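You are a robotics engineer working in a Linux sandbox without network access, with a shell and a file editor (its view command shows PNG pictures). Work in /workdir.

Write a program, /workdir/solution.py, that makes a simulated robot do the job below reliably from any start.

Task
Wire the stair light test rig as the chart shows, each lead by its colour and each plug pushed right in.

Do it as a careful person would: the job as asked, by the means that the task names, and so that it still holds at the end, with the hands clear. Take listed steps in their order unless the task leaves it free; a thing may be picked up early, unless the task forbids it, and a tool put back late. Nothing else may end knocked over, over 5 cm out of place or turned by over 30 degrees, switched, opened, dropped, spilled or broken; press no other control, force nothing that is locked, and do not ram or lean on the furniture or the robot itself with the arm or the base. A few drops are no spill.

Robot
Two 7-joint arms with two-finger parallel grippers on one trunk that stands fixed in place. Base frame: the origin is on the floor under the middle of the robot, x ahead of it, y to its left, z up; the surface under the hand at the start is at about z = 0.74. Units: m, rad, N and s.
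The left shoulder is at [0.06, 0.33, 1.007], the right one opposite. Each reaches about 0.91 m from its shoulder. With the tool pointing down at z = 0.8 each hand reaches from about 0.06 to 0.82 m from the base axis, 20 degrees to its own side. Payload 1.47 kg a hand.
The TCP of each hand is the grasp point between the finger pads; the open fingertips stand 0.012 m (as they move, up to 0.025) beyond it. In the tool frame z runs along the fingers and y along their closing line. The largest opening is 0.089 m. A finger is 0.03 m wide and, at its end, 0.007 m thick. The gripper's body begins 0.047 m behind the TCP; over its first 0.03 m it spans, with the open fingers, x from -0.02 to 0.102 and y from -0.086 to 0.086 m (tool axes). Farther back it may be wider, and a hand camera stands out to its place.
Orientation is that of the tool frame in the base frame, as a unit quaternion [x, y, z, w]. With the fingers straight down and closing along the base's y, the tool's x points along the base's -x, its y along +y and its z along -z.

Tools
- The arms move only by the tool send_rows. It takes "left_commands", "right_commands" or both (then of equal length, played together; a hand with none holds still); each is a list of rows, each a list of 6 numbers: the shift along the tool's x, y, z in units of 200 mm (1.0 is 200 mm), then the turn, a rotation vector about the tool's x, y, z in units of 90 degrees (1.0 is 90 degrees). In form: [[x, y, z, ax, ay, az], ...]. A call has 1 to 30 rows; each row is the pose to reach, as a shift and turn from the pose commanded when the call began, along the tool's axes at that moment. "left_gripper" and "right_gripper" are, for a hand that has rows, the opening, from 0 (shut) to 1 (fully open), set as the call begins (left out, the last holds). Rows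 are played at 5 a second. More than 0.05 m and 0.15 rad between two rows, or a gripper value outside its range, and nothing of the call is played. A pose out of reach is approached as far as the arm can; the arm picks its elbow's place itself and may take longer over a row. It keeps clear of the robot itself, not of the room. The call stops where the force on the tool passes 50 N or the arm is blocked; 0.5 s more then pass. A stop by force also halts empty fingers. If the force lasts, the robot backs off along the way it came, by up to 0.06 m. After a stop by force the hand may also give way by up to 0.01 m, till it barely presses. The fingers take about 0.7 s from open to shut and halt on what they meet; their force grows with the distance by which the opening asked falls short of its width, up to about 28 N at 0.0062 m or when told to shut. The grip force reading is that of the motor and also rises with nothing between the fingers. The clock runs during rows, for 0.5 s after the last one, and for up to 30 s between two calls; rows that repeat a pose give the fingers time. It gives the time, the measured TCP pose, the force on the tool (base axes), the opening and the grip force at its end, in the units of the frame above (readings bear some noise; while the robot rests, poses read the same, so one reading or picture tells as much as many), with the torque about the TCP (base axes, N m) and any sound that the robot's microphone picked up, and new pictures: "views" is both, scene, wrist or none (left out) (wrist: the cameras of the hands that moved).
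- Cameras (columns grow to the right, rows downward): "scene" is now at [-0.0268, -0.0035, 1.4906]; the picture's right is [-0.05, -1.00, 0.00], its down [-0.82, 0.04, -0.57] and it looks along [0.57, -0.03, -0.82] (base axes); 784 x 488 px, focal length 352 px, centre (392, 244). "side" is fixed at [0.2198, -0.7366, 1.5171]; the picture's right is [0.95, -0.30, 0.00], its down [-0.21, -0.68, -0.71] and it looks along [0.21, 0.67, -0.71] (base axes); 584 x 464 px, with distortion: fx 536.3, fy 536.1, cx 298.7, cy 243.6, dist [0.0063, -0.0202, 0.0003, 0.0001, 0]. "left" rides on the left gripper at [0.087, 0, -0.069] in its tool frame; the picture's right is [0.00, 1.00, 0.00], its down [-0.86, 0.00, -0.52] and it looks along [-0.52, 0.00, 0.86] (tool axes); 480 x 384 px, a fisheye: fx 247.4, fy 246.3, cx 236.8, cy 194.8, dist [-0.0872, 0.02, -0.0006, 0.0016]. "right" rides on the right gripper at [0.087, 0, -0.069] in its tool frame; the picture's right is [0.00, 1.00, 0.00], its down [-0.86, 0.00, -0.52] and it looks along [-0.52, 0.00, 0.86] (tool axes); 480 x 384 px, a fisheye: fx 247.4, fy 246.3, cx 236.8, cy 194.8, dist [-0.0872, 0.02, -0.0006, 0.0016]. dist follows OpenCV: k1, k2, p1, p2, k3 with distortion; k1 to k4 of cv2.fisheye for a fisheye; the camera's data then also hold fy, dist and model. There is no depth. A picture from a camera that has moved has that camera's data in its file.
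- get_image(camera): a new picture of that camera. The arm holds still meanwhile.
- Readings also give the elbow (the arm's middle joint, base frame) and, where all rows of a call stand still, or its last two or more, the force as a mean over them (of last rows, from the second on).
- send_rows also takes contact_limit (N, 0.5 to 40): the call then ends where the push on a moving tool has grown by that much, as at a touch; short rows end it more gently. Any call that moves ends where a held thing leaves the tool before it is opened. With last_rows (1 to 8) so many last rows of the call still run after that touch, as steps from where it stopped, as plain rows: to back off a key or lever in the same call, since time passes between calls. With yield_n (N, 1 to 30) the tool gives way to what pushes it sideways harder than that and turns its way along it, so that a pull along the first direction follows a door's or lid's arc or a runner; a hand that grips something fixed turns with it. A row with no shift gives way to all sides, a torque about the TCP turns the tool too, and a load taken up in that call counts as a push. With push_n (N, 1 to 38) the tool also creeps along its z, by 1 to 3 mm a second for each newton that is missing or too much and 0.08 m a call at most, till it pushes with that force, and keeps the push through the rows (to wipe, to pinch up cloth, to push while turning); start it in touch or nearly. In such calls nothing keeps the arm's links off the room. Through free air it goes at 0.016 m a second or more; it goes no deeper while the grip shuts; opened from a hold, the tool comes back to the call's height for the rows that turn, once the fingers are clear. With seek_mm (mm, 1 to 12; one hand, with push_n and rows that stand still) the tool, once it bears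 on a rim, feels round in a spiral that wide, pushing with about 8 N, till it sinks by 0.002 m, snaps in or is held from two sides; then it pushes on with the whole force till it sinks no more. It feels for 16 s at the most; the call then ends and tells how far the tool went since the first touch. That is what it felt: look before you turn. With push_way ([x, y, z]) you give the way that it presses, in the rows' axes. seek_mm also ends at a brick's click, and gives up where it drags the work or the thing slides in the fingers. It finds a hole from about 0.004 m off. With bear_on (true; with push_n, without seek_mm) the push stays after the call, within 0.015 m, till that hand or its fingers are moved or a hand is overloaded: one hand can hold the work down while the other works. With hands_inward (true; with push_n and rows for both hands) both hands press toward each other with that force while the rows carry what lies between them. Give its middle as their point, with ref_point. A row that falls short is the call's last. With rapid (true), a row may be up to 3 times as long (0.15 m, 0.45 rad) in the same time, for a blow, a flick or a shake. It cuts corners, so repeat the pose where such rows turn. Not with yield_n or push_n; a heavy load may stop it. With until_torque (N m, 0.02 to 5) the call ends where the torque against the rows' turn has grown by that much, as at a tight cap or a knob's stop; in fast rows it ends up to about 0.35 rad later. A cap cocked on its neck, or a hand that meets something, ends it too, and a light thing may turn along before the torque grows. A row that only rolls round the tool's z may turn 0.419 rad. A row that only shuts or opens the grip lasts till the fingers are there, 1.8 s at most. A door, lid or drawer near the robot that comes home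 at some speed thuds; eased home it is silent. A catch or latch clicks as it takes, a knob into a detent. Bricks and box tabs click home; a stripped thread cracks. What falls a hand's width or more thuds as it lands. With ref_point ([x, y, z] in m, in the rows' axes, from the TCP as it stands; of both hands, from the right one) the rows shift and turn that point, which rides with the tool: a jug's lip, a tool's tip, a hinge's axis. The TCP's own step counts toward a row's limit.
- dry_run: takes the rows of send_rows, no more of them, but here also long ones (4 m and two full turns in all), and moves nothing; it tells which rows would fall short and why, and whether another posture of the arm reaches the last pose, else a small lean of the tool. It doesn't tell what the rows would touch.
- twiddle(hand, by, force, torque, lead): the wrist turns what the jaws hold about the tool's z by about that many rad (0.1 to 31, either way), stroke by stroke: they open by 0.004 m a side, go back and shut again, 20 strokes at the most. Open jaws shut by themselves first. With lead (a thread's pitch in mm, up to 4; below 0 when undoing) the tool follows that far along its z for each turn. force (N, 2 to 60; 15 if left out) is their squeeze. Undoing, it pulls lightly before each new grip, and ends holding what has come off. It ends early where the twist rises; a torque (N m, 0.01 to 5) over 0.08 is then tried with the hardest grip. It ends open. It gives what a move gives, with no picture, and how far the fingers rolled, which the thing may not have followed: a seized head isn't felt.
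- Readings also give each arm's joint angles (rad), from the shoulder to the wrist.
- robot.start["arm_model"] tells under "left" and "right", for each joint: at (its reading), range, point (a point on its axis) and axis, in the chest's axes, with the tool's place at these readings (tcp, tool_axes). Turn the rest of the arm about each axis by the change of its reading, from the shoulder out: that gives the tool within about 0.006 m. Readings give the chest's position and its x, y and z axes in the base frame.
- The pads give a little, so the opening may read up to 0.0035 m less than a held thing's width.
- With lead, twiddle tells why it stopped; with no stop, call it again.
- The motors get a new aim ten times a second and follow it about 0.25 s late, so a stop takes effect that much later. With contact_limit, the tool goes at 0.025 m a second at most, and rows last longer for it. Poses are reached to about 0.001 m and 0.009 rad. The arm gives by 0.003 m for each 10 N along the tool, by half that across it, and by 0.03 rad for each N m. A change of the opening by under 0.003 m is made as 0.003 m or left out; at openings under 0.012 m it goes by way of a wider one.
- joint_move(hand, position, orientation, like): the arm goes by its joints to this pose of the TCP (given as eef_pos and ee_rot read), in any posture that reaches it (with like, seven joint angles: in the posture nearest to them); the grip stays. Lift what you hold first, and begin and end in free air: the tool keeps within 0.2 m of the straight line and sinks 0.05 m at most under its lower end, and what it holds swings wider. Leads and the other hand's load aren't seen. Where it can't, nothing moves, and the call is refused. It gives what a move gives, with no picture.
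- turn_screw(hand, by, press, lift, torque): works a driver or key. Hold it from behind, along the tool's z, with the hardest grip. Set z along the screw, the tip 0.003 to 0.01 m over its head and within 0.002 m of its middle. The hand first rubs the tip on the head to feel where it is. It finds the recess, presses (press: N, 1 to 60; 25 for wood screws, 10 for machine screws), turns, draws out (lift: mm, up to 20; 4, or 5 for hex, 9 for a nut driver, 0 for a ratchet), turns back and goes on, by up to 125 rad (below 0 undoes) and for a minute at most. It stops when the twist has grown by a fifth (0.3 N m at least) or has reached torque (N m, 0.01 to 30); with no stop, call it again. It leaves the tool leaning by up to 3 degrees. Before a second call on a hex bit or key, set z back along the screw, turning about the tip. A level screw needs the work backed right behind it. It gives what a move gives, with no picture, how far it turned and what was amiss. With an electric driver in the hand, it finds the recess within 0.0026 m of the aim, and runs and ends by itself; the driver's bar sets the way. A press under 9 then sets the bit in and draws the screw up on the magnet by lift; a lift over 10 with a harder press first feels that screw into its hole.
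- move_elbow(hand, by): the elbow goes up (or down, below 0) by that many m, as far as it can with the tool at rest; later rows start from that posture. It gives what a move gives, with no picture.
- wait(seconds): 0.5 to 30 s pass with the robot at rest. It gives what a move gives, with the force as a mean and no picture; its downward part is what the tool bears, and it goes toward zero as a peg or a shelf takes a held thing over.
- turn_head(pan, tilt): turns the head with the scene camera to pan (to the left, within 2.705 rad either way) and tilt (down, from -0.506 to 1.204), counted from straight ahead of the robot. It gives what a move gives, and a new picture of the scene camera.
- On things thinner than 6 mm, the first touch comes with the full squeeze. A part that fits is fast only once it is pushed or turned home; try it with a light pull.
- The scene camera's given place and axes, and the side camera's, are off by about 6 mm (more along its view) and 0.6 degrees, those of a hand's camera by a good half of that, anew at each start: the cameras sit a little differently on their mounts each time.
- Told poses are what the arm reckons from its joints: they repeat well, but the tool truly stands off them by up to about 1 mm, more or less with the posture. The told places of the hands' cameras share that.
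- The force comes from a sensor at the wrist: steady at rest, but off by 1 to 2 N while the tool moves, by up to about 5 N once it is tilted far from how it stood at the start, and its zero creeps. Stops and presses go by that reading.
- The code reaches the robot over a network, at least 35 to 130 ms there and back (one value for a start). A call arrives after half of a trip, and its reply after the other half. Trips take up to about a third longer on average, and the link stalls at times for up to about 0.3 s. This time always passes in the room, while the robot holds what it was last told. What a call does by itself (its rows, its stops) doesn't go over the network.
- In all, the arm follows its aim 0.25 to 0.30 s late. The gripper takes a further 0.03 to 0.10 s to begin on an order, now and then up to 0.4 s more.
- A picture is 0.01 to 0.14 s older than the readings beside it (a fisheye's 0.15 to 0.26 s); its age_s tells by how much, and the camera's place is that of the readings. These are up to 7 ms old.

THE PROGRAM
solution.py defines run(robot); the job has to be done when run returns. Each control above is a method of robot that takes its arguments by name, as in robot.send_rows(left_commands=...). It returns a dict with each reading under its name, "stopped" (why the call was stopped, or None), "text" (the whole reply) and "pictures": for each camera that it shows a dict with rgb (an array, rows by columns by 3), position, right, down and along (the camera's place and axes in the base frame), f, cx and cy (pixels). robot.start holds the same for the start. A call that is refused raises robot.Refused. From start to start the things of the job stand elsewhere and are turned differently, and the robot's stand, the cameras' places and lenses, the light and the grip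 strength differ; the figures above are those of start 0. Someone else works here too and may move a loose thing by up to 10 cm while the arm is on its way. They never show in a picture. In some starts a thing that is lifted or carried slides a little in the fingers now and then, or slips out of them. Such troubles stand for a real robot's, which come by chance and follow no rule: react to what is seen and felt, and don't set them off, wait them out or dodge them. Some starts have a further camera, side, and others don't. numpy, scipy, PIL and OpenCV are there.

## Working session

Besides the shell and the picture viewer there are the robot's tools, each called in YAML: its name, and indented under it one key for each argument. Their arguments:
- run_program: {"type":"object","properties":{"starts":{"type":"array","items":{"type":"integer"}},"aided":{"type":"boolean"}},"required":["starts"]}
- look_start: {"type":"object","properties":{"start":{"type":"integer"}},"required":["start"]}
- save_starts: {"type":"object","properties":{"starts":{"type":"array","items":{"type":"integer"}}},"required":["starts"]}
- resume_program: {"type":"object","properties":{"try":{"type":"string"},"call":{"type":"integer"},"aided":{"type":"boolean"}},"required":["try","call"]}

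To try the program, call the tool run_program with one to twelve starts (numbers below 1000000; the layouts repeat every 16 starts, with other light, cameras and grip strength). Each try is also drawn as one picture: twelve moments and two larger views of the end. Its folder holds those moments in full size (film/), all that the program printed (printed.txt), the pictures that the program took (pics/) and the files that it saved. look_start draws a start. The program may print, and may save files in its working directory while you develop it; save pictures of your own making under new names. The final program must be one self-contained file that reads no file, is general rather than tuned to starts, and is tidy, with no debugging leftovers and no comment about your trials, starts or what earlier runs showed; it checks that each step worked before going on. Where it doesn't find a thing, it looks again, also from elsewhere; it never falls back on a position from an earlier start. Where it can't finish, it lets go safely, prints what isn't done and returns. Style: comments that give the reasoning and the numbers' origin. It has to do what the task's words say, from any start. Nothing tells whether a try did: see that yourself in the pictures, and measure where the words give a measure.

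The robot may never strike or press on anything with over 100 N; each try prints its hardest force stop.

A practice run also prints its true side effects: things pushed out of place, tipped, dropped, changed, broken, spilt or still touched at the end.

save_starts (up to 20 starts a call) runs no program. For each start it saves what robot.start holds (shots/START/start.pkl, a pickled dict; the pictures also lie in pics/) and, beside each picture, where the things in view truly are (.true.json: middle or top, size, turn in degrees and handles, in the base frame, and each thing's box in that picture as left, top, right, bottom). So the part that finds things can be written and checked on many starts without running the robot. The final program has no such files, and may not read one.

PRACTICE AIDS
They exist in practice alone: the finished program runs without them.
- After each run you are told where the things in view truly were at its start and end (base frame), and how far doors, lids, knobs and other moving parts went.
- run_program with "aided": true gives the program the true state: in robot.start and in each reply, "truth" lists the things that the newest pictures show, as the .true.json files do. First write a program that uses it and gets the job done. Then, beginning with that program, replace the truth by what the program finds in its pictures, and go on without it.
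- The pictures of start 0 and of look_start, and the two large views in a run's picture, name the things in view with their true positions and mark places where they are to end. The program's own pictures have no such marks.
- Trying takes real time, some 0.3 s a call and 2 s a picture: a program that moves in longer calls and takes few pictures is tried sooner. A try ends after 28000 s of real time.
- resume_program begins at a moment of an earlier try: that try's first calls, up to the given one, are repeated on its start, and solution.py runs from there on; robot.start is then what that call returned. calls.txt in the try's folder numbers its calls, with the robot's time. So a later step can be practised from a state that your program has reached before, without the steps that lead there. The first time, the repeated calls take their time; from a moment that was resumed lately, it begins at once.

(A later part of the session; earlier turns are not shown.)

```bash
cd /workdir; dev/L 017_start140 585 622 230; echo ...; dev/L 017_start140 975 1048 230; grep -n "50 N\|force on" runs/017_start140/log.txt | cut -c1-400
```

```text
 # front [] [-38.3 253.8 42.4]
c383 t=665.4 insert<wire L n=2 at=[-47.5 253.6 63.2] r=[-0.003 0.005 0.008] F=[-0.9 -0.5 0.0] w=13.9 q=[-0.6 0.4 0.9 2.3 -0.9 0.5 -2.2] {cl6} 
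c384 t=667.4 insert<wire L n=14 at=[-41.5 254.3 63.8] r=[-0.003 0.003 0.006] F=[-1.3 -0.4 0.1] w=13.9 q=[-0.6 0.4 0.9 2.3 -0.9 0.5 -2.2] {cl6} stopped in row 7 (left hand): the force on the tool changed by as much as was asked; th
c385 t=671.4 press<insert L n=8 at=[-27.7 254.1 66.2] r=[-0.001 0.015 -0.01 ] F=[-0.3 -1.6 -1.2] w=13.9 q=[-0.6 0.5 0.9 2.2 -0.9 0.5 -2.2] {'push_n': 8 'seek_mm': 7} stopped in row 8 (left hand): it sank and bears again or is held
c386 t=672.3 push<insert L n=1 at=[-28. 253.7 65.7] r=[0.002 0.003 0. ] F=[-6.1 0.4 1.8] w=13.9 q=[-0.6 0.5 0.9 2.2 -0.9 0.5 -2.2] 
c387 t=673.1 push<insert L n=1 at=[-27.8 253.7 65.9] r=[0.004 0.009 0. ] F=[-9.5 0.9 2.5] w=13.9 q=[-0.6 0.5 0.9 2.2 -0.9 0.5 -2.2] 
c388 t=673.9 push<insert L n=1 at=[-27.9 253.7 65.7] r=[0.002 0.001 0. ] F=[-3.6 0.1 1.0] w=13.9 q=[-0.6 0.4 0.9 2.2 -0.9 0.5 -2.2] 
c389 t=675.1 set_opening<let_go L n=2 at=[-27.2 253.6 66. ] r=[0. -0.001 -0. ] F=[-0.9 -0.4 0.1] w=24.1 q=[-0.6 0.4 0.9 2.2 -0.9 0.5 -2.2] 
c390 t=678.4 let_go<insert L n=3 at=[-32.9 253. 135.5] r=[-0. -0.003 0.002] F=[-0.6 -0.2 0.1] w=24.1 q=[-0.8 0.3 1.2 2.2 -0.6 0.6 -2.4] {cl3.5} 
 # rig_shift 9 9 7 [ 0.9 1.3 -2.3 -2.6] 0.12
 # socket yellow 0.86 5.1
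 # done False []
 # ========= yellow press 254.0
c392 t=679.8 press_home<wire_all L n=2 at=[-42.1 254.4 144.7] r=[0. -0.001 0.002] F=[-0.7 -0.3 0.0] w=26.7 q=[-0.9 0.2 1.2 2.3 -0.5 0.6 -2.5] 
 # rig_shift 9 9 7 [-0.6 -1.5 -1.4 -2.8] 0.13
 # socket yellow 0.86 5.0
c394 t=681.0 press_home<wire_all L n=2 at=[-31.4 253.7 94.4] r=[-0.001 0.003 -0.005] F=[-0.7 -0.7 0.0] w=26.7 q=[-0.7 0.4 1. 2.2 -0.7 0.6 -2.3] 
c395 t=684.0 lower<press_home L n=12 at=[-32. 254.1 60.4] r=[-0.001 0.001 -0.003] F=[-0.9 -0.4 0.1] w=26.7 q=[-0.6 0.4 0.9 2.2 -0.9 0.5 -2.2] {cl6} 
c396 t=685.2 set_opening<press_home L n=2 at=[-32.1 253.8 60.5] r=[-0.001 -0.003 0.001] F=[-2.4 -1.6 0.4] w=13.9 q=[-0.6 0.4 0.9 2.2 -0.9 0.5 -2.2] 
c397 t=688.6 steady<press_home R n=10 at=[33.9 -87.7 144.7] r=[0.017 -0.092 0.352] F=[0.0 -0.9 -0.4] w=0.0 q=[-0.8 0.5 1.2 2.1 -0.8 0.6 -2.6] 
c398 t=690.9 steady<press_home R n=11 at=[33. -87.3 134.4] r=[0.017 -0.092 0.352] F=[-0.2 -0.5 0.7] w=0.0 q=[-0.8 0.6 1.1 2.1 -0.9 0.6 -2.6] {cl4} stopped in row 8 (right hand): the force on the tool changed by as much as was aske
c399 t=693.0 press<steady R n=8 at=[32.3 -87.7 134.6] r=[0.019 -0.12 0.35 ] F=[1.5 -2.3 34.5] w=0.0 q=[-0.8 0.5 1.1 2.1 -0.9 0.6 -2.6] {'push_n': 32 'bear_on': True} 
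c400 t=693.9 push<press_home L n=1 at=[-32.1 253.6 60.5] r=[0. -0.001 0.003] F=[-3.9 0.2 1.2] w=13.9 q=[-0.6 0.5 0.9 2.2 -0.9 0.5 -2.2] 
c401 t=694.7 push<press_home L n=1 at=[-31.9 253.9 60.7] r=[0.004 0.007 -0.008] F=[-7.9 0.7 1.4] w=13.9 q=[-0.6 0.5 0.9 2.2 -0.9 0.5 -2.2] 
c402 t=695.5 push<press_home L n=1 at=[-31. 254. 60.9] r=[-0.007 0.001 0. ] F=[-9.0 0.6 -0.1] w=13.9 q=[-0.6 0.5 0.9 2.2 -0.9 0.5 -2.2] 
c403 t=696.3 push<press_home L n=1 at=[-28.8 253.9 60.8] r=[0.001 0.001 -0.001] F=[-9.1 0.0 -0.3] w=13.9 q=[-0.6 0.5 0.9 2.2 -0.9 0.5 -2.2] heard: snap
c404 t=697.1 push<press_home L n=1 at=[-28.8 253.9 60.7] r=[-0.001 -0.001 -0.001] F=[-3.3 -1.9 -4.0] w=13.9 q=[-0.6 0.5 0.9 2.2 -0.9 0.5 -2.2] 
c405 t=700.9 park<press_home R n=12 at=[55.3 -401.2 282. ] r=[0.018 0.288 -0.281] F=[0.2 -0.5 -0.2] w=0.0 q=[-1. 0.6 1.1 1.3 -0.6 1.6 -2.8] 
c406 t=701.6 park<press_home R n=1 at=[59.3 -402. 303.4] r=[0.041 0.258 -0.282] F=[0.5 -1.2 -0.3] w=0.0 q=[-1. 0.6 1.1 1.2 -0.6 1.6 -2.8] 
c407 t=703.3 set_opening<let_go L n=2 at=[-28.7 253.9 60.8] r=[-0.001 -0.001 -0.001] F=[-1.2 -0.3 0.1] w=24.1 q=[-0.6 0.5 0.9 2.2 -0.9 0.5 -2.2] 
c408 t=706.9 let_go<press_home L n=3 at=[-33. 254.2 135.6] r=[0.001 -0.009 -0.001] F=[-1.1 -0.3 0.0] w=24.1 q=[-0.8 0.3 1.1 2.2 -0.6 0.6 -2.4] {cl3.5} 
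 # rig_shift 9 9 7 [-0.2 0.1 -1.5 0.7] 0.16
 # socket yellow 0.86 2.1
 # ========= yellow [-78.4 345.1 7. ] 54.0
...
 # find_rig [0.54]
 # head says [0.4 0.8 0. 0. 0. 0.3]
c649 t=1106.2 overview<survey R n=10 at=[-50.2 -80.1 160.9] r=[-0.001 0.184 -0.001] F=[-0.5 -0.1 0.2] w=88.7 q=[-0.7 0.2 1.1 2.1 -0.3 0.9 -2.5] 
 # rig_shift 10 10 10 [ 0.2 0.1 0.9 -1. ] 0.16
c651 t=1108.2 overview<survey R n=5 at=[-50.4 -240.3 159.2] r=[0.002 0.184 0.003] F=[-0.6 0.0 -0.6] w=88.7 q=[-1.5 0. 1.5 2.2 -0.1 0.8 -3.1] 
 # rig_shift 7 7 7 [-1.3 0. 0.9 2.4] 0.09
c653 t=1111.7 park<overview R n=8 at=[58. -400.5 303.5] r=[0.04 0.258 -0.287] F=[-0.5 -0.1 0.3] w=88.7 q=[-1. 0.6 1.1 1.2 -0.6 1.6 -2.8] 
c654 t=1115.0 overview<survey L n=13 at=[-49.8 80.3 159.9] r=[-0.004 0.178 0.002] F=[-1.0 -0.8 -0.8] w=88.7 q=[-0.3 0.7 1.2 1.8 -0.7 1.1 -2.1] 
 # rig_shift 10 10 10 [ 2.9 1.5 -1.6 -4.1] 0.17
c656 t=1116.8 overview<survey L n=5 at=[-50.1 240.6 160.6] r=[0.001 0.184 0. ] F=[-1.1 -0.8 -0.8] w=88.7 q=[-0.9 0.5 1.4 2.1 -0.7 1. -2.4] 
 # rig_shift 7 7 7 [ 0.3 -0. -2.7 -0.3] 0.15
 # socket red 0.83 0.9
 # socket yellow 0.83 2.5
 # socket white 0.97 0.6
 # socket red 0.82 0.6
 # socket blue 0.82 1.4
 # socket yellow 0.84 0.6
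 # socket white 0.96 -0.7
 # socket green 0.86 -1.8
 # socket orange 0.86 -0.6
 # socket blue 0.84 -0.4
 # socket black 0.82 -0.9
 # socket green 0.85 -2.2
 # socket orange 0.87 -0.9
 # socket black 0.93 -1.2
 # ========= yellow press 254.0
c658 t=1126.4 press_home<wire_all L n=3 at=[-41.6 253.8 144.9] r=[0.005 -0.003 -0.001] F=[-1.0 -0.7 -0.6] w=26.1 q=[-1. 0.4 1.4 2.2 -0.8 0.8 -2.3] 
 # rig_shift 7 7 7 [-0.3 -1.1 -1.5 -1.8] 0.18
 # socket yellow 0.84 1.9
c660 t=1127.8 press_home<wire_all L n=2 at=[-59.9 253.3 95.1] r=[-0.004 0.003 0.002] F=[-0.9 -0.4 -0.6] w=26.1 q=[-0.9 0.5 1.3 2.3 -0.9 0.6 -2.2] 
c661 t=1130.8 lower<press_home L n=12 at=[-60.2 254.2 59.9] r=[0.005 -0.005 -0.005] F=[-0.5 -0.2 0.0] w=26.1 q=[-0.8 0.5 1.1 2.3 -1.1 0.6 -2.1] {cl6} 
c662 t=1133.0 set_opening<press_home L n=2 at=[-60.4 254.4 59.9] r=[0.001 -0.003 -0.006] F=[-2.3 -2.7 -0.8] w=6.7 q=[-0.8 0.5 1.1 2.3 -1.1 0.6 -2.1] 
c663 t=1136.4 steady<press_home R n=10 at=[34. -88.3 145. ] r=[0.015 -0.09 0.351] F=[-0.3 -0.6 0.3] w=0.0 q=[-0.8 0.6 1.2 2. -0.8 0.6 -2.6] 
c664 t=1138.6 steady<press_home R n=11 at=[32.9 -87.7 134.4] r=[0.015 -0.09 0.351] F=[-0.3 -0.5 0.7] w=0.0 q=[-0.8 0.6 1.1 2.1 -0.9 0.6 -2.6] {cl4} stopped in row 8 (right hand): the force on the tool changed by as much as was ask
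c665 t=1140.8 press<steady R n=8 at=[31.9 -88.1 134.5] r=[0.015 -0.118 0.348] F=[1.2 -2.0 34.3] w=0.0 q=[-0.8 0.5 1.1 2.1 -0.9 0.6 -2.6] {'push_n': 32 'bear_on': True} 
c666 t=1141.7 push<press_home L n=1 at=[-60.3 254. 59.8] r=[-0.003 -0.001 -0.002] F=[-4.1 -1.0 0.2] w=6.7 q=[-0.8 0.5 1.1 2.3 -1.1 0.6 -2.1] 
c667 t=1142.5 push<press_home L n=1 at=[-60.1 253.5 59.8] r=[0.005 0.005 0.001] F=[-7.2 -0.1 -0.3] w=6.7 q=[-0.8 0.5 1.1 2.3 -1.1 0.6 -2.1] 
c668 t=1143.3 push<press_home L n=1 at=[-59.2 253.2 59.4] r=[-0.004 0.009 0.002] F=[-9.1 0.3 0.2] w=6.7 q=[-0.8 0.5 1.1 2.3 -1. 0.6 -2.1] 
c669 t=1144.1 push<press_home L n=1 at=[-59.2 253.1 59.4] r=[0.004 0.003 0.003] F=[-13.1 1.0 0.9] w=6.7 q=[-0.8 0.5 1.1 2.3 -1.1 0.6 -2.1] 
c670 t=1145.0 push<press_home L n=1 at=[-59.1 253.4 59.5] r=[0.004 0.005 -0.007] F=[-16.6 1.1 0.8] w=6.7 q=[-0.8 0.5 1.1 2.3 -1.1 0.6 -2.1] 
c671 t=1145.8 push<press_home L n=1 at=[-59. 253.2 59.6] r=[0.001 0.001 0. ] F=[-19.9 1.8 0.8] w=6.7 q=[-0.8 0.5 1.1 2.3 -1.1 0.6 -2.1] 
c672 t=1146.7 push<press_home L n=1 at=[-58.6 253.2 59.3] r=[0.001 0.003 -0.002] F=[-21.3 1.7 0.8] w=6.7 q=[-0.8 0.5 1.1 2.3 -1.1 0.6 -2.1] 
c673 t=1147.4 push<press_home L n=1 at=[-57.2 253.5 59.5] r=[-0.003 -0.003 -0. ] F=[-21.7 0.5 -1.0] w=6.7 q=[-0.8 0.5 1.1 2.3 -1.1 0.6 -2.1] 
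c674 t=1148.3 push<press_home L n=1 at=[-55.8 253.4 59.3] r=[-0.004 -0.001 0.002] F=[-21.6 0.5 -2.8] w=6.7 q=[-0.8 0.5 1.1 2.3 -1.1 0.6 -2.1] 
c675 t=1149.1 push<press_home L n=1 at=[-53. 253.5 59.3] r=[0.005 0.009 -0.003] F=[-22.8 1.0 -0.8] w=6.7 q=[-0.8 0.5 1.1 2.3 -1.1 0.6 -2.1] 
c676 t=1149.9 push<press_home L n=1 at=[-52.9 253.5 59.2] r=[-0.002 -0.001 0.002] F=[-24.9 0.9 -1.7] w=6.7 q=[-0.8 0.5 1.1 2.3 -1.1 0.6 -2.1] 
c677 t=1150.7 push<press_home L n=1 at=[-52.7 253.5 59.2] r=[0. -0.001 0.002] F=[-29.9 2.8 1.1] w=6.7 q=[-0.8 0.5 1.1 2.3 -1.1 0.6 -2.1] 
c678 t=1151.5 push<press_home L n=1 at=[-52.5 253.6 59.2] r=[-0.001 0.003 -0. ] F=[-31.1 0.9 -0.7] w=6.7 q=[-0.8 0.5 1.1 2.3 -1.1 0.6 -2.1] 
c679 t=1152.3 push<press_home L n=1 at=[-52.3 253.5 59.4] r=[0.001 0.007 0. ] F=[-35.4 2.6 1.7] w=6.7 q=[-0.8 0.5 1.1 2.3 -1.1 0.6 -2.1] 
c680 t=1153.2 push<press_home L n=1 at=[-48.4 254. 59.2] r=[0.002 0.003 -0.01 ] F=[-30.5 0.7 -2.0] w=6.7 q=[-0.8 0.5 1.1 2.3 -1.1 0.6 -2.1] 
c681 t=1154.0 push<press_home L n=1 at=[-48.8 254.1 58.7] r=[-0.002 -0.019 -0.006] F=[-10.7 -2.7 -4.6] w=6.7 q=[-0.8 0.5 1.1 2.3 -1.1 0.6 -2. ] 
c682 t=1157.1 park<press_home R n=12 at=[55.5 -402.3 280.8] r=[0.026 0.288 -0.277] F=[-0.2 -0.8 0.1] w=0.0 q=[-1. 0.7 1.1 1.3 -0.6 1.6 -2.8] 
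c683 t=1158.0 park<press_home R n=1 at=[57.8 -400.8 303.6] r=[0.035 0.254 -0.286] F=[-0.3 -0.3 0.5] w=0.0 q=[-1. 0.6 1.1 1.2 -0.6 1.6 -2.8] 
c684 t=1159.8 set_opening<let_go L n=2 at=[-48.7 254.1 58.7] r=[-0.002 -0.021 -0.006] F=[-0.7 -0.8 -0.6] w=24.1 q=[-0.8 0.5 1.1 2.3 -1.1 0.6 -2. ] 
c685 t=1163.5 let_go<press_home L n=3 at=[-48.6 255.8 139.5] r=[-0.007 -0.039 0.003] F=[-0.7 -0.4 -0.5] w=24.1 q=[-1.1 0.4 1.4 2.3 -0.8 0.7 -2.2] {cl3.5} 
 # rig_shift 6 6 6 [ 1.9 -0.1 -1.3 -8.9] 0.13
 # socket yellow 0.84 1.6
 # TROUBLE the yellow plug did not snap home
58:c33 t=73.7 w=171 insert<wire R n=14 at=[-36.2 18.3 64.9] r=[-0. 0.001 0.003] F=[0.5, 0.5, -0.6] T=[-0.07, 0.05, 0.0] w=13.9 g=27.9 q=[-1.8 -0.5 2.4 2.1 0.4 0.5 -2.9] {'contact_limit': 6} stopped in row 11 (right hand): the force on the tool changed by as much as was asked; the commanded pose now lies on the row's line, as far along as the tool got stopped in row 11 (right hand): the force on th
84:c52 t=102.3 w=233 steady<press_home R n=11 at=[33.4 -180.7 134.5] r=[0.012 -0.09 0.351] F=[0.0, 0.5, 0.4] T=[-0.07, 0.04, 0.0] w=0.0 g=22.9 q=[-1.1 0.6 1.2 2.1 -0.8 0.6 -2.8] {'contact_limit': 4} stopped in row 8 (right hand): the force on the tool changed by as much as was asked; the commanded pose now lies on the row's line, as far along as the tool got stopped in row 8 (right hand): the forc
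133:c85 t=168.0 w=456 insert<wire R n=14 at=[-33.7 218. 65.4] r=[0.002 -0.001 0.003] F=[3.0, 1.0, -1.8] T=[0.0, 0.02, 0.07] w=13.9 g=27.5 q=[-2. -0.8 2.7 1.5 0.2 0.8 -2.4] {'contact_limit': 6} stopped in row 12 (right hand): the force on the tool changed by as much as was asked; the commanded pose now lies on the row's line, as far along as the tool got stopped in row 12 (right hand): the force on
161:c106 t=201.1 w=521 steady<press_home R n=10 at=[32.6 -87.6 134.3] r=[0.014 -0.086 0.349] F=[0.3, -0.3, 0.2] T=[0.04, 0.04, 0.04] w=0.0 g=23.2 q=[-0.8 0.6 1.2 2. -0.9 0.7 -2.6] {'contact_limit': 4} stopped in row 8 (right hand): the force on the tool changed by as much as was asked; the commanded pose now lies on the row's line, as far along as the tool got stopped in row 8 (right hand): the fo
206:c135 t=252.2 w=658 insert<wire R n=14 at=[-30. -289.5 64.9] r=[0.002 0.003 0.002] F=[0.5, 0.2, -3.1] T=[0.1, 0.16, 0.06] w=13.9 g=28.1 q=[-1.2 0.4 1.1 2.4 -0.8 0.4 -2.6] {'contact_limit': 6} stopped in row 14 (right hand): the force on the tool changed by as much as was asked; the commanded pose now lies on the row's line, as far along as the tool got stopped in row 14 (right hand): the force 
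226:c148 t=272.4 w=713 steady<press_home L n=11 at=[33.1 -90.5 133.6] r=[-0.018 -0.089 -0.349] F=[-0.9, -0.5, 0.9] T=[0.09, -0.09, 0.05] w=0.0 g=22.8 q=[0.2 1.1 1. 1.1 -1.1 1.1 -2.3] {'contact_limit': 4} stopped in row 9 (left hand): the force on the tool changed by as much as was asked; the commanded pose now lies on the row's line, as far along as the tool got stopped in row 9 (left hand): the f
270:c176 t=317.4 w=859 insert<wire R n=14 at=[-29.8 -159.9 65.3] r=[0.003 0.005 -0.005] F=[-0.1, -0.6, -0.6] T=[0.11, 0.07, 0.05] w=13.9 g=28.2 q=[-0.9 0.5 1.1 2.3 -0.9 0.5 -2.2] {'contact_limit': 6} stopped in row 14 (right hand): the force on the tool changed by as much as was asked; the commanded pose now lies on the row's line, as far along as the tool got stopped in row 14 (right hand): the f
292:c191 t=339.1 w=921 steady<press_home L n=11 at=[33.2 88. 133.6] r=[-0.02 -0.089 -0.349] F=[-0.5, -0.9, 0.4] T=[0.12, -0.08, 0.06] w=0.0 g=23.0 q=[-0.3 0.8 1.1 1.8 -1.1 0.8 -2.3] {'contact_limit': 4} stopped in row 9 (left hand): the force on the tool changed by as much as was asked; the commanded pose now lies on the row's line, as far along as the tool got stopped in row 9 (left hand): the fo
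336:c219 t=395.2 w=1151 insert<wire R n=14 at=[-30.2 -54.2 64.8] r=[-0.004 0.009 0.002] F=[1.0, -0.5, -0.9] T=[0.13, 0.1, 0.06] w=13.9 g=28.1 q=[-0.5 0.5 0.9 2.2 -0.9 0.6 -2. ] {'contact_limit': 6} stopped in row 14 (right hand): the force on the tool changed by as much as was asked; the commanded pose now lies on the row's line, as far along as the tool got stopped in row 14 (right hand): the for
379:c245 t=449.1 w=1365 insert<wire R n=14 at=[-40.4 -253.3 66. ] r=[-0.003 -0.001 -0.007] F=[0.2, 0.2, -0.1] T=[-0.02, 0.03, 0.01] w=13.9 g=27.6 q=[-1.3 0.5 1.2 2.4 -1. 0.5 -2.4] {'contact_limit': 6} stopped in row 6 (right hand): the force on the tool changed by as much as was asked; the commanded pose now lies on the row's line, as far along as the tool got stopped in row 6 (right hand): the fo
402:c261 t=473.4 w=1446 steady<press_home L n=11 at=[33. 87.2 133.4] r=[-0.014 -0.088 -0.35 ] F=[-1.1, -0.8, 0.9] T=[0.15, -0.11, 0.06] w=0.0 g=22.8 q=[-0.3 0.8 1.1 1.8 -1. 0.8 -2.3] {'contact_limit': 4} stopped in row 9 (left hand): the force on the tool changed by as much as was asked; the commanded pose now lies on the row's line, as far along as the tool got stopped in row 9 (left hand): the f
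451:c294 t=528.9 w=1670 insert<wire L n=14 at=[-44.9 289.7 64.3] r=[0. 0.003 0.001] F=[-0.8, -1.3, 0.1] T=[0.11, -0.11, 0.05] w=13.9 g=27.9 q=[-0.8 0.4 1. 2.3 -0.9 0.5 -2.2] {'contact_limit': 6} stopped in row 4 (left hand): the force on the tool changed by as much as was asked; the commanded pose now lies on the row's line, as far along as the tool got stopped in row 4 (left hand): the force on t
472:c308 t=552.0 w=1750 steady<press_home R n=10 at=[33. 91. 134.4] r=[0.016 -0.086 0.354] F=[0.0, -0.8, 1.1] T=[0.09, 0.08, 0.07] w=0.0 g=22.6 q=[-0.2 0.8 1. 1.7 -1. 0.8 -2.3] {'contact_limit': 4} stopped in row 8 (right hand): the force on the tool changed by as much as was asked; the commanded pose now lies on the row's line, as far along as the tool got stopped in row 8 (right hand): the force
516:c336 t=598.5 w=1962 insert<wire L n=13 at=[-34.6 160.2 64.4] r=[-0.001 -0.003 -0.001] F=[2.1, -2.1, -1.0] T=[0.11, -0.17, -0.01] w=13.9 g=27.9 q=[-0.4 0.6 0.9 2.1 -1. 0.7 -2. ] {'contact_limit': 6} stopped in row 10 (left hand): the force on the tool changed by as much as was asked; the commanded pose now lies on the row's line, as far along as the tool got stopped in row 10 (left hand): the f
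541:c354 t=623.0 w=2044 steady<press_home R n=11 at=[33.8 -87.3 134.3] r=[0.016 -0.088 0.35 ] F=[0.4, -0.5, 0.5] T=[0.06, 0.08, 0.07] w=0.0 g=22.2 q=[-0.8 0.6 1.1 2.1 -0.9 0.6 -2.6] {'contact_limit': 4} stopped in row 8 (right hand): the force on the tool changed by as much as was asked; the commanded pose now lies on the row's line, as far along as the tool got stopped in row 8 (right hand): the 
587:c384 t=667.4 w=2225 insert<wire L n=14 at=[-41.5 254.3 63.8] r=[-0.003 0.003 0.006] F=[-1.3, -0.4, 0.1] T=[0.05, -0.15, 0.02] w=13.9 g=27.5 q=[-0.6 0.4 0.9 2.3 -0.9 0.5 -2.2] {'contact_limit': 6} stopped in row 7 (left hand): the force on the tool changed by as much as was asked; the commanded pose now lies on the row's line, as far along as the tool got stopped in row 7 (left hand): the force
608:c398 t=690.9 w=2313 steady<press_home R n=11 at=[33. -87.3 134.4] r=[0.017 -0.092 0.352] F=[-0.2, -0.5, 0.7] T=[0.05, -0.01, 0.06] w=0.0 g=22.5 q=[-0.8 0.6 1.1 2.1 -0.9 0.6 -2.6] {'contact_limit': 4} stopped in row 8 (right hand): the force on the tool changed by as much as was asked; the commanded pose now lies on the row's line, as far along as the tool got stopped in row 8 (right hand): the
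651:c425 t=743.6 w=2560 insert<wire L n=14 at=[-38. 53.6 64.5] r=[0.001 -0.001 -0.004] F=[-0.8, -0.9, -0.3] T=[0.05, -0.13, -0.02] w=13.9 g=27.8 q=[-2. -0.6 2.6 1.9 0.2 0.5 -2.6] {'contact_limit': 6} stopped in row 10 (left hand): the force on the tool changed by as much as was asked; the commanded pose now lies on the row's line, as far along as the tool got stopped in row 10 (left hand): the for
674:c441 t=766.4 w=2642 steady<press_home R n=10 at=[33.3 -180.5 134.3] r=[0.014 -0.085 0.351] F=[-0.7, -0.9, 0.1] T=[0.12, -0.05, 0.07] w=0.0 g=22.8 q=[-1.1 0.6 1.3 2.1 -0.9 0.6 -2.8] {'contact_limit': 4} stopped in row 8 (right hand): the force on the tool changed by as much as was asked; the commanded pose now lies on the row's line, as far along as the tool got stopped in row 8 (right hand): t
724:c475 t=822.5 w=2840 insert<wire R n=15 at=[-35.6 -123.6 64.9] r=[0. 0.007 -0.001] F=[2.0, -1.3, -2.1] T=[0.12, -0.06, 0.04] w=13.9 g=28.0 q=[-0.7 0.4 0.9 2.3 -0.8 0.5 -2.2] {'contact_limit': 6} stopped in row 12 (right hand): the force on the tool changed by as much as was asked; the commanded pose now lies on the row's line, as far along as the tool got stopped in row 12 (right hand): the for
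748:c492 t=846.1 w=2914 steady<press_home L n=11 at=[33.7 87.5 133.6] r=[-0.016 -0.089 -0.35 ] F=[-0.9, -0.3, 0.5] T=[0.07, -0.13, 0.04] w=0.0 g=22.2 q=[-0.3 0.8 1.1 1.8 -1. 0.8 -2.3] {'contact_limit': 4} stopped in row 9 (left hand): the force on the tool changed by as much as was asked; the commanded pose now lies on the row's line, as far along as the tool got stopped in row 9 (left hand): the 
794:c522 t=896.2 w=3140 insert<wire R n=14 at=[-31.1 123.8 64.9] r=[0.003 0.001 0.001] F=[-1.1, -0.8, -1.0] T=[0.09, -0.02, 0.05] w=13.9 g=28.0 q=[0.1 0.7 0.8 1.8 -0.9 0.8 -1.8] {'contact_limit': 6} stopped in row 14 (right hand): the force on the tool changed by as much as was asked; the commanded pose now lies on the row's line, as far along as the tool got stopped in row 14 (right hand): the fo
818:c539 t=926.5 w=3218 steady<press_home R n=11 at=[32.7 -87.3 134.5] r=[0.016 -0.09 0.354] F=[-1.2, -1.8, 1.2] T=[0.16, 0.0, 0.08] w=0.0 g=23.3 q=[-0.8 0.6 1.2 2.1 -0.9 0.7 -2.6] {'contact_limit': 4} stopped in row 9 (right hand): the force on the tool changed by as much as was asked; the commanded pose now lies on the row's line, as far along as the tool got stopped in row 9 (right hand): the f
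864:c569 t=975.8 w=3399 insert<wire R n=14 at=[-36.1 -218.1 64.8] r=[-0.003 -0.001 0.008] F=[0.5, -0.4, -0.7] T=[0.12, -0.02, 0.09] w=13.9 g=28.2 q=[-1.1 0.4 1.1 2.4 -0.9 0.4 -2.4] {'contact_limit': 6} stopped in row 11 (right hand): the force on the tool changed by as much as was asked; the commanded pose now lies on the row's line, as far along as the tool got stopped in row 11 (right hand): the
887:c585 t=998.4 w=3458 steady<press_home L n=11 at=[33.2 87.5 133.8] r=[-0.015 -0.093 -0.346] F=[-0.9, -0.2, 0.0] T=[0.04, -0.12, 0.03] w=0.0 g=22.8 q=[-0.3 0.8 1.1 1.8 -1. 0.8 -2.3] {'contact_limit': 4} stopped in row 9 (left hand): the force on the tool changed by as much as was asked; the commanded pose now lies on the row's line, as far along as the tool got stopped in row 9 (left hand): the 
934:c616 t=1057.1 w=3687 insert<wire R n=14 at=[-31.4 -17.9 65.3] r=[-0.005 0.005 -0.006] F=[-1.6, 0.0, -0.3] T=[0.01, -0.01, 0.04] w=14.5 g=28.2 q=[-0.4 0.5 0.9 2.1 -0.9 0.7 -2. ] {'contact_limit': 6} stopped in row 14 (right hand): the force on the tool changed by as much as was asked; the commanded pose now lies on the row's line, as far along as the tool got stopped in row 14 (right hand): the
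957:c632 t=1079.5 w=3754 steady<press_home L n=10 at=[32.7 178.4 133.8] r=[-0.014 -0.091 -0.349] F=[-0.9, -0.2, 0.3] T=[0.06, -0.13, 0.05] w=0.0 g=22.5 q=[-0.6 0.7 1.2 1.9 -1. 0.7 -2.5] {'contact_limit': 4} stopped in row 8 (left hand): the force on the tool changed by as much as was asked; the commanded pose now lies on the row's line, as far along as the tool got stopped in row 8 (left hand): th
1022:c664 t=1138.6 w=3923 steady<press_home R n=11 at=[32.9 -87.7 134.4] r=[0.015 -0.09 0.351] F=[-0.3, -0.5, 0.7] T=[0.03, 0.02, 0.05] w=0.0 g=22.5 q=[-0.8 0.6 1.1 2.1 -0.9 0.6 -2.6] {'contact_limit': 4} stopped in row 8 (right hand): the force on the tool changed by as much as was asked; the commanded pose now lies on the row's line, as far along as the tool got stopped in row 8 (right hand): th
1100:c708 t=1206.2 w=4155 steady<press_home R n=11 at=[34.1 -87.2 134.4] r=[0.019 -0.085 0.347] F=[-0.4, -0.5, 0.0] T=[0.07, -0.04, 0.05] w=0.0 g=22.2 q=[-0.8 0.6 1.2 2. -0.9 0.7 -2.6] {'contact_limit': 4} stopped in row 8 (right hand): the force on the tool changed by as much as was asked; the commanded pose now lies on the row's line, as far along as the tool got stopped in row 8 (right hand): t
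1113:c721 t=1218.3 w=4223 push<press_home L n=1 at=[-20.6 253.2 60.6] r=[-0.002 -0.009 -0.002] F=[-3.3, 0.2, 1.3] T=[0.14, -0.19, 0.09] w=13.9 g=27.8 q=[-0.7 0.7 1.1 2.1 -1.1 0.7 -2.1]  stopped in row 1 (left hand): the force on the tool passed its limit at 50 N (the readings are from after the stop); the commanded pose is now the measured one stopped in row 1 (left hand): the force on the tool pa
1174:c748 t=1270.1 w=4357 steady<press_home R n=11 at=[32.7 -87.3 134.4] r=[0.017 -0.087 0.353] F=[0.1, 0.2, 0.4] T=[-0.01, 0.08, 0.03] w=0.0 g=21.5 q=[-0.8 0.6 1.2 2. -1. 0.7 -2.5] {'contact_limit': 4} stopped in row 9 (right hand): the force on the tool changed by as much as was asked; the commanded pose now lies on the row's line, as far along as the tool got stopped in row 9 (right hand): the 
```

```bash
cd /workdir; dev/L 017_start140 1090 1121 150; dev/L 017_start140 1164 1198 130; cat > dev/gaps.py <<'E'
import sys,glob,re,collections
import numpy as np
Y=[290,254,218,160,124,54,18,-18,-54,-124,-160,-218,-254,-290]
for d in sorted(sum((glob.glob('/workdir/runs/'+p) for p in sys.argv[1:]),[])):
    cur=None; pre=collections.defaultdict(list); post=collections.defaultdict(list); sv=[]; snapped=False; mode=None
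    for l in open(d+'/log.txt'):
        m=re.search(r'========= (\w+) .* (-?[\d.]+)$',l.strip())
        if m:
            y=int(float(m.group(2)))
            if y!=cur: snapped=False
            cur=y; mode='w'; continue
        if 'overview<survey' in l:
            if mode!='s': sv.append([])
            mode='s'
        if 'heard: snap' in l: snapped=True
        m=re.search(r'# socket (\w+) ([\d.-]+) ([\d.-]+)',l)
        if m:
            g=float(m.group(3))
            if mode=='s': sv[-1].append(g)
            elif not sv: (post if snapped else pre)[cur].append(g)
    print(d[-8:])
    f=lambda v:'%5.1f'%v[-1] if v else '    -'
    print(' pre ',''.join(f(pre[y]) for y in Y)); print(' post',''.join(f(post[y]) for y in Y))
    for s in sv[-4:]:
        if len(s)==14: print(' surv',''.join('%5.1f'%v for v in s))
E
python3 dev/gaps.py '016_*' '017_*'
```

```text
 # ========= yellow press 254.0
c702 t=1194.9 press_home<wire_all L n=3 at=[-42.1 253.7 144.4] r=[-0.004 0.005 0.003] F=[-1.0 -1.0 -0.7] w=25.5 q=[-1. 0.5 1.4 2.2 -0.9 0.8 -2.2] 
 # rig_shift 7 7 7 [ 0.6 1.1 -1.7 1.5] 0.15
 # socket yellow 0.81 0.9
c704 t=1196.2 press_home<wire_all L n=2 at=[-29.7 254.5 95. ] r=[0.005 -0.001 -0.009] F=[-0.6 -1.1 -0.5] w=25.5 q=[-0.9 0.6 1.2 2.2 -1. 0.7 -2.2] 
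c705 t=1199.2 lower<press_home L n=12 at=[-30.1 253.9 59.7] r=[-0.003 0.001 0.008] F=[-0.8 -0.8 -0.7] w=25.5 q=[-0.8 0.6 1.1 2.2 -1.1 0.7 -2.1] {cl6} 
c706 t=1200.6 set_opening<press_home L n=2 at=[-29.9 253.1 59.8] r=[-0.005 0.001 0.006] F=[-1.2 -2.8 -0.4] w=13.9 q=[-0.8 0.6 1.1 2.2 -1.1 0.7 -2.1] 
c707 t=1204.0 steady<press_home R n=10 at=[34.4 -87.1 144.7] r=[0.019 -0.087 0.347] F=[-0.6 -0.2 0.0] w=0.0 q=[-0.8 0.6 1.2 2. -0.9 0.7 -2.6] 
c708 t=1206.2 steady<press_home R n=11 at=[34.1 -87.2 134.4] r=[0.019 -0.085 0.347] F=[-0.4 -0.5 0.0] w=0.0 q=[-0.8 0.6 1.2 2. -0.9 0.7 -2.6] {cl4} st
c709 t=1208.4 press<steady R n=8 at=[33.1 -87.3 134.7] r=[0.019 -0.118 0.349] F=[3.0 -0.6 33.2] w=0.0 q=[-0.8 0.6 1.2 2.1 -0.9 0.6 -2.5] {'push_n': 32
c710 t=1209.2 push<press_home L n=1 at=[-29.9 253.1 59.8] r=[-0.003 0.001 0.006] F=[-4.0 0.0 0.5] w=13.9 q=[-0.8 0.6 1.1 2.2 -1.1 0.7 -2.1] 
c711 t=1210.0 push<press_home L n=1 at=[-29.8 253.1 59.8] r=[0.006 0.005 0.001] F=[-7.7 1.5 0.5] w=13.9 q=[-0.8 0.6 1.1 2.2 -1.1 0.7 -2.1] 
c712 t=1210.8 push<press_home L n=1 at=[-29.7 253.3 59.9] r=[0. 0.005 -0.004] F=[-12.5 1.9 2.3] w=13.9 q=[-0.8 0.7 1.1 2.2 -1.1 0.7 -2.1] 
c713 t=1211.6 push<press_home L n=1 at=[-29.7 253.3 59.8] r=[-0.002 0.003 -0.004] F=[-14.9 1.1 -0.3] w=13.9 q=[-0.8 0.7 1.1 2.2 -1.1 0.7 -2.1] 
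c714 t=1212.4 push<press_home L n=1 at=[-29.6 253.3 59.8] r=[-0.001 0.005 -0.006] F=[-19.8 2.0 1.7] w=13.9 q=[-0.8 0.7 1.1 2.2 -1.1 0.7 -2.1] 
c715 t=1213.2 push<press_home L n=1 at=[-29.6 253.1 59.8] r=[0.004 0.003 0.001] F=[-20.1 1.2 -0.2] w=13.9 q=[-0.8 0.6 1.1 2.2 -1.1 0.7 -2.1] 
c716 t=1214.0 push<press_home L n=1 at=[-29.5 253. 59.8] r=[0.006 0.003 0.001] F=[-24.5 2.8 0.5] w=13.9 q=[-0.8 0.6 1.1 2.2 -1.1 0.7 -2.1] 
c717 t=1214.8 push<press_home L n=1 at=[-29.4 253.2 59.8] r=[-0.004 0.005 -0.002] F=[-28.5 2.9 2.2] w=13.9 q=[-0.8 0.7 1.1 2.2 -1.1 0.7 -2.1] 
c718 t=1215.6 push<press_home L n=1 at=[-29.6 253.1 59.8] r=[-0. 0.009 0. ] F=[-31.5 2.8 -0.1] w=13.9 q=[-0.8 0.7 1.1 2.2 -1.1 0.7 -2.1] 
c719 t=1216.4 push<press_home L n=1 at=[-29.4 253.1 59.8] r=[-0.004 0.007 -0. ] F=[-33.6 2.3 0.7] w=13.9 q=[-0.8 0.7 1.1 2.2 -1.1 0.7 -2.1] 
c720 t=1217.2 push<press_home L n=1 at=[-26.7 253.2 59.6] r=[0. -0.003 -0.002] F=[-31.8 1.1 -2.0] w=13.9 q=[-0.8 0.7 1.1 2.2 -1.1 0.7 -2.1] 
c721 t=1218.3 push<press_home L n=1 at=[-20.6 253.2 60.6] r=[-0.002 -0.009 -0.002] F=[-3.3 0.2 1.3] w=13.9 q=[-0.7 0.7 1.1 2.1 -1.1 0.7 -2.1] stopped 
c722 t=1219.1 push<press_home L n=1 at=[-20.6 253.2 60.5] r=[-0.004 -0.011 -0.002] F=[-1.5 -0.4 1.5] w=13.9 q=[-0.7 0.7 1.1 2.1 -1.1 0.7 -2.1] 
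c723 t=1222.2 park<press_home R n=12 at=[60.8 -401.1 301.7] r=[0.037 0.258 -0.269] F=[-0.3 -0.2 -0.1] w=0.0 q=[-1. 0.7 1.1 1.2 -0.6 1.6 -2.8] 
c724 t=1223.4 set_opening<let_go L n=2 at=[-20.8 253.4 59.3] r=[-0.004 -0.011 -0.002] F=[-1.0 -1.0 -0.8] w=23.5 q=[-0.7 0.7 1.1 2.1 -1.1 0.7 -2.1] 
c725 t=1227.1 let_go<press_home L n=3 at=[-26.3 253.5 134.9] r=[-0.003 -0.013 -0.006] F=[-0.8 -0.7 -0.9] w=23.5 q=[-0.9 0.5 1.3 2.2 -0.9 0.8 -2.2] {cl
 # rig_shift 6 6 6 [ 1.4 -0.4 -2.3 -6.8] 0.17
 # socket yellow 0.87 1.1
 # TROUBLE the yellow plug did not snap home
 # ========= yellow press 254.0
c742 t=1258.8 press_home<wire_all L n=3 at=[-41.6 253.2 144.5] r=[0.002 0.005 0.002] F=[-0.9 -1.1 -0.9] w=26.1 q=[-1. 0.6 1.5 2.2 
 # rig_shift 7 7 7 [ 0.1 -0.3 -2. -0.7] 0.19
 # socket yellow 0.84 1.6
c744 t=1260.0 press_home<wire_all L n=2 at=[-59.8 253.5 94.7] r=[-0. -0.003 -0.008] F=[-1.2 -1.0 -0.8] w=26.1 q=[-1. 0.6 1.3 2.3 -
c745 t=1263.0 lower<press_home L n=12 at=[-59.3 255.3 60.9] r=[0.003 -0.005 0.003] F=[-0.1 -0.8 0.2] w=26.1 q=[-0.9 0.6 1.2 2.3 -1
c746 t=1264.4 set_opening<press_home L n=2 at=[-60.7 254.3 60.1] r=[0.001 -0.003 0.001] F=[-2.3 -2.3 -0.9] w=6.7 q=[-0.9 0.6 1.2 2
c747 t=1267.8 steady<press_home R n=10 at=[32.1 -88.4 144.6] r=[0.017 -0.087 0.353] F=[0.0 -0.7 -0.1] w=0.0 q=[-0.8 0.6 1.2 2. -0.
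c748 t=1270.1 steady<press_home R n=11 at=[32.7 -87.3 134.4] r=[0.017 -0.087 0.353] F=[0.1 0.2 0.4] w=0.0 q=[-0.8 0.6 1.2 2. -1. 0
c749 t=1272.3 press<steady R n=8 at=[31.8 -87.3 134.5] r=[0.02 -0.114 0.353] F=[2.7 -2.0 34.3] w=0.0 q=[-0.8 0.6 1.2 2.1 -1. 0.6 -
c750 t=1273.1 push<press_home L n=1 at=[-60.5 253.8 60. ] r=[0.001 0.007 0.001] F=[-4.1 -0.7 -0.2] w=6.7 q=[-0.9 0.6 1.2 2.3 -1.2 
c751 t=1273.9 push<press_home L n=1 at=[-60.4 253. 59.8] r=[0.001 0.005 0.001] F=[-7.6 -0.3 -0.6] w=6.7 q=[-0.9 0.6 1.2 2.3 -1.2 0
c752 t=1274.7 push<press_home L n=1 at=[-60.3 252.9 59.4] r=[0.001 -0.003 0.001] F=[-11.5 1.0 0.7] w=6.7 q=[-0.9 0.6 1.2 2.3 -1.2 
c753 t=1275.5 push<press_home L n=1 at=[-60.2 252.9 59.6] r=[0.003 0.003 0.001] F=[-13.5 0.9 0.8] w=6.7 q=[-0.9 0.6 1.2 2.3 -1.2 0
c754 t=1276.3 push<press_home L n=1 at=[-60.1 252.8 59.7] r=[0.003 0.009 0.001] F=[-17.0 2.1 0.6] w=6.7 q=[-0.8 0.6 1.2 2.3 -1.2 0
c755 t=1277.1 push<press_home L n=1 at=[-59.7 253.1 59.5] r=[0.001 0.005 -0.001] F=[-20.4 2.0 0.2] w=6.7 q=[-0.9 0.6 1.2 2.3 -1.2 
c756 t=1277.9 push<press_home L n=1 at=[-58.1 253.2 59.2] r=[-0.002 0.003 -0.008] F=[-21.4 1.6 -0.2] w=6.7 q=[-0.8 0.6 1.2 2.3 -1.
c757 t=1278.7 push<press_home L n=1 at=[-56.7 253.1 59.3] r=[-0.007 -0.003 -0.002] F=[-21.2 1.0 -1.7] w=6.7 q=[-0.8 0.6 1.2 2.3 -1
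c758 t=1279.5 push<press_home L n=1 at=[-54.1 253.3 59. ] r=[0.001 0.003 0.001] F=[-21.8 0.2 -2.0] w=6.7 q=[-0.8 0.6 1.2 2.2 -1.2 
c759 t=1280.2 push<press_home L n=1 at=[-53.1 253.3 59. ] r=[0.003 0.005 0.001] F=[-22.5 1.4 -1.6] w=6.7 q=[-0.8 0.6 1.2 2.2 -1.2 
c760 t=1281.0 push<press_home L n=1 at=[-52.9 253.3 58.9] r=[-0.002 0.001 0.002] F=[-25.9 1.1 -2.1] w=6.7 q=[-0.8 0.6 1.2 2.2 -1.2
c761 t=1281.8 push<press_home L n=1 at=[-52.7 253.3 58.9] r=[0.005 0.001 -0.003] F=[-30.8 2.9 0.4] w=6.7 q=[-0.8 0.6 1.2 2.2 -1.2 
c762 t=1282.7 push<press_home L n=1 at=[-52.5 253.1 59.1] r=[-0.001 -0.001 -0.002] F=[-32.8 2.5 0.8] w=6.7 q=[-0.8 0.6 1.2 2.2 -1.
c763 t=1283.7 push<press_home L n=1 at=[-52.3 253.2 59.1] r=[-0.001 0.001 -0.004] F=[-36.5 2.7 0.9] w=6.7 q=[-0.8 0.6 1.2 2.2 -1.2
c764 t=1284.5 push<press_home L n=1 at=[-52.6 253.3 58.2] r=[-0.007 -0.019 -0. ] F=[-13.2 -1.2 -0.9] w=6.7 q=[-0.8 0.6 1.2 2.3 -1.
c765 t=1287.6 park<press_home R n=12 at=[57.8 -401.5 282.6] r=[0.018 0.286 -0.263] F=[-0.6 -0.3 -0.3] w=0.0 q=[-1. 0.7 1.2 1.3 -0.
c766 t=1289.2 park<press_home R n=1 at=[62.5 -399.2 303.6] r=[0.034 0.26 -0.263] F=[0.0 -0.5 -0.3] w=0.0 q=[-1. 0.7 1.2 1.2 -0.6 1
c767 t=1290.8 set_opening<let_go L n=2 at=[-52.5 253.2 58.1] r=[-0.005 -0.021 -0.002] F=[-0.9 -1.0 -1.0] w=24.1 q=[-0.8 0.6 1.2 2.
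c768 t=1294.5 let_go<press_home L n=3 at=[-52. 255.4 138.2] r=[-0.008 -0.039 0.007] F=[-0.8 -0.9 -0.9] w=24.1 q=[-1.1 0.5 1.5 2.3 
 # rig_shift 6 6 6 [ 1.5 0.2 -2. 0.8] 0.14
 # socket yellow 0.84 2.5
 # TROUBLE the yellow plug did not snap home
start128
 pre      -    -  5.2    -    -    -  3.7    -    -    -    -    -    -    -
 post     -    -    -    -    -    - -0.1    -    -    -    -    -    -    -
start130
 pre    3.0  4.8  4.5  4.2  2.6  4.8  3.7  2.4  4.4    -  2.2  3.1  5.5  3.9
 post   0.3  1.1  1.5 -0.6  0.5  0.0 -0.8 -0.7  0.2  1.0  0.1 -1.3  0.9 -1.4
 surv   0.2  1.0 -0.2 -0.4 -0.5 -1.0 -2.0 -1.0 -0.2  0.3 -0.3 -1.4  0.2 -1.6
start139
 pre    4.5  5.4  4.6  4.1  3.8    -    -  1.2    -  2.9  4.1  3.3  1.3  2.8
 post   0.2  1.3 -0.8  0.7  0.2  0.8  0.4 -0.1 -0.3  0.3  0.7 -0.5 -0.2 -1.3
 surv   0.1  1.4 -1.3  0.5 -0.3  1.0 -1.5 -0.6  0.0  0.7 -0.1 -0.5  0.9 -1.3
start143
 pre      -    -  6.4    -    -    -    -    -    -    -    -    -    -    -
 post     -    -    -    -    -    -  0.4    -    -    -    -    -    -    -
start132
 pre    5.0  5.3  4.5    -    -  3.4    -    -  5.0    -  2.3  3.5  5.1  3.3
 post  -0.0  1.4  0.9 -0.3  1.0  0.5 -0.1 -0.3 -0.1 -0.4 -1.0 -0.6  0.8  0.3
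 surv  -0.2  1.7 -0.2  0.2  0.7  0.3 -0.0 -0.7 -0.1  0.2 -1.2 -1.2  0.3 -0.8
start135
 pre    5.4  3.9  5.5  4.7  4.5  4.0  5.2  3.1  3.0  5.2  3.3  5.4  8.3  3.4
 post   0.3  1.7  0.4  0.9  0.6  1.6  0.5 -1.1 -0.0  1.2 -1.1 -0.5  0.6  0.9
 surv   0.2  1.7  0.4  1.1  0.4  1.2 -0.9 -1.2  0.4 -0.2 -0.7 -1.4  0.1 -0.5
start140
 pre    4.8  5.0  4.5  4.9  4.2  5.2  5.8  1.7    -  3.8  2.0  3.6  4.3  2.6
 post  -0.1  2.1  1.2 -0.3  0.9  0.5 -0.0 -1.8 -1.3 -0.8 -1.6 -2.1 -0.9 -1.3
 surv   0.9  2.5  0.6  0.6  1.4  0.6 -0.7 -1.8 -0.6 -0.4 -0.9 -2.2 -0.9 -1.2
 surv   0.6  1.2  0.4  0.1  1.5  0.5 -3.8 -1.4 -0.6 -0.1 -0.3 -2.0 -0.6 -1.5
 surv   0.8  1.8  1.1 -0.1  1.4  0.1 -0.5 -1.6 -0.2 -0.4 -0.4 -2.3 -1.0 -1.5
 surv   0.7  1.3  1.4  0.2  1.4  0.5 -0.6 -1.8 -0.9 -0.9 -0.6 -2.0 -0.8 -1.3
start144
 pre    4.9  6.6  3.7  5.0  5.2    -  4.6  3.6  5.5    -  3.1  2.5  5.1  3.4
 post  -0.2  0.5  0.9 -0.2  0.7  0.2  0.5 -0.4  0.3 -0.1 -0.4 -0.6  0.9 -0.5
 surv  -0.1  0.5  0.2  0.1  0.5  0.3 -4.5 -0.5  0.0 -0.2 -0.5 -1.4  0.9 -1.5
```

```bash
cd /workdir/dev; cat ed.py; cat build.py; grep -n "DEV" ../src/*.py | cut -c1-170; sed -n '/def insert/,/def let_go/p' ../src/70_job.py | grep -n "snap"
```

```text
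def sub(f,a,b,n=1):
    p='/workdir/src/'+[x for x in __import__('os').listdir('/workdir/src') if x.startswith(str(f))][0]
    s=open(p).read(); assert s.count(a)>=1,(f,a); assert n!=1 or s.count(a)==1,('many',a)
    open(p,'w').write(s.replace(a,b))
def between(f,a,b,new):
    p='/workdir/src/'+[x for x in __import__('os').listdir('/workdir/src') if x.startswith(str(f))][0]
    s=open(p).read(); i=s.index(a); j=s.index(b,i+1) if b else len(s)
    open(p,'w').write(s[:i]+new+s[j:])
import glob,sys
def source(dev=True, extra=''):
    out=[]
    for f in sorted(glob.glob('/workdir/src/[0-9]*.py')):
        for l in open(f):
            if l.rstrip().endswith('#DEV') and not dev: continue
            out.append(l)
    return ''.join(out)+extra
if __name__=='__main__':
    dev=sys.argv[1]!='final'
    extra=''.join(open('/workdir/dev/'+f).read() for f in sys.argv[1:]) if dev else ''
    open('/workdir/solution.py','w').write(source(dev,extra))
../src/30_rig.py:52:    note("find_rig", [round(float(f[1]), 2) for f in fits])  #DEV
../src/30_rig.py:86:    note("chart", [round(float(f[1]), 2) for f in fits], best)  #DEV
../src/30_rig.py:102:    note("inks", misfit[sockets, dealt].round(2), (misfit[sockets, dealt] - misfit.min(1)).max())  #DEV
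../src/30_rig.py:175:    note("rig_shift", len(marks), agreeing.sum(), (points[agreeing, 2] > SOCKET_Z).sum(), (x * 1000).round(1), abs(misses(x)).mean().round(2))  #DEV
../src/30_rig.py:272:    note("calibrated", [len(s[2]) for s in sightings], len(seen), (x * 1000).round(1), np.median(abs(socket_misses(x))).round(2))  #DEV
../src/50_hands.py:41:        log_call(self, control, arguments, reply)  #DEV
../src/50_hands.py:128:        note("dry", self.name, reply["text"][:200])  #DEV
../src/50_hands.py:175:        keep(self, view)  #DEV
../src/70_job.py:60:        stash(self)  #DEV
../src/70_job.py:94:            note("stock", colour, [mm(plug_row(p)) for p in plugs])  #DEV
../src/70_job.py:109:        note("head says", mm((self.body.rig.inverse() @ rig).numbers()))  #DEV
../src/70_job.py:126:            note("socket", self.chart[socket], round(match, 2), mm(gap))  #DEV
../src/70_job.py:146:            note("found", [(round(float(m), 2), mm(plug_row(p))) for m, p in found], true_plugs(self.body, colour))  #DEV
../src/70_job.py:160:            note("two sides", round(match, 2), mm(plug_row(seen)))  #DEV
../src/70_job.py:218:            note("way in", mm(shift))  #DEV
../src/70_job.py:227:        note("landing", mm(short))  #DEV
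../src/70_job.py:235:            note("low", round(match, 2), mm(plug_row(plug.inverse() @ seen)))  #DEV
../src/70_job.py:245:        hand.look()  #DEV
../src/70_job.py:272:        note("front", true_plugs(self.body, colour), mm((hand.pose @ grip.inverse()).outward(0.003 * AHEAD)))  #DEV
../src/70_job.py:402:        note("done", socket in self.snapped, true_plugs(self.body, colour))  #DEV
../src/70_job.py:417:            note("=========", self.chart[socket], mm(plug.at) if plug else "press", mm(SOCKET_Y[socket]))  #DEV
../src/70_job.py:442:                note("TROUBLE", trouble)  #DEV
../src/70_job.py:445:                        hand.look()  #DEV
23:        snaps = self.body.snaps
31:            if self.body.snaps == snaps and hand.pose.at[0] < min(halfway, touch + 0.0035):
34:        self.snapped.discard(socket)
36:        if self.body.snaps > snaps or self.push(hand, home, 13 - 17 * abs(SOCKET_Y[socket])):
37:            self.snapped.add(socket)
41:        """Push in small steps, with up to `limit` newtons, and ease off; tell whether the plug snapped."""
42:        snaps = self.body.snaps
44:            if self.body.snaps > snaps or -hand.force[0] > limit or hand.pose.at[0] > home.at[0] + 0.004:
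52:        return self.body.snaps > snaps
93:        snapped = held and self.push(hand, home.moved(slack * AHEAD), 36)  # push fits take up to 35 N
98:        if gap is None or not (snapped or held and gap < 0.001):
99:            raise Trouble(f"the {colour} plug did not snap home")
100:        self.snapped.add(socket)
```

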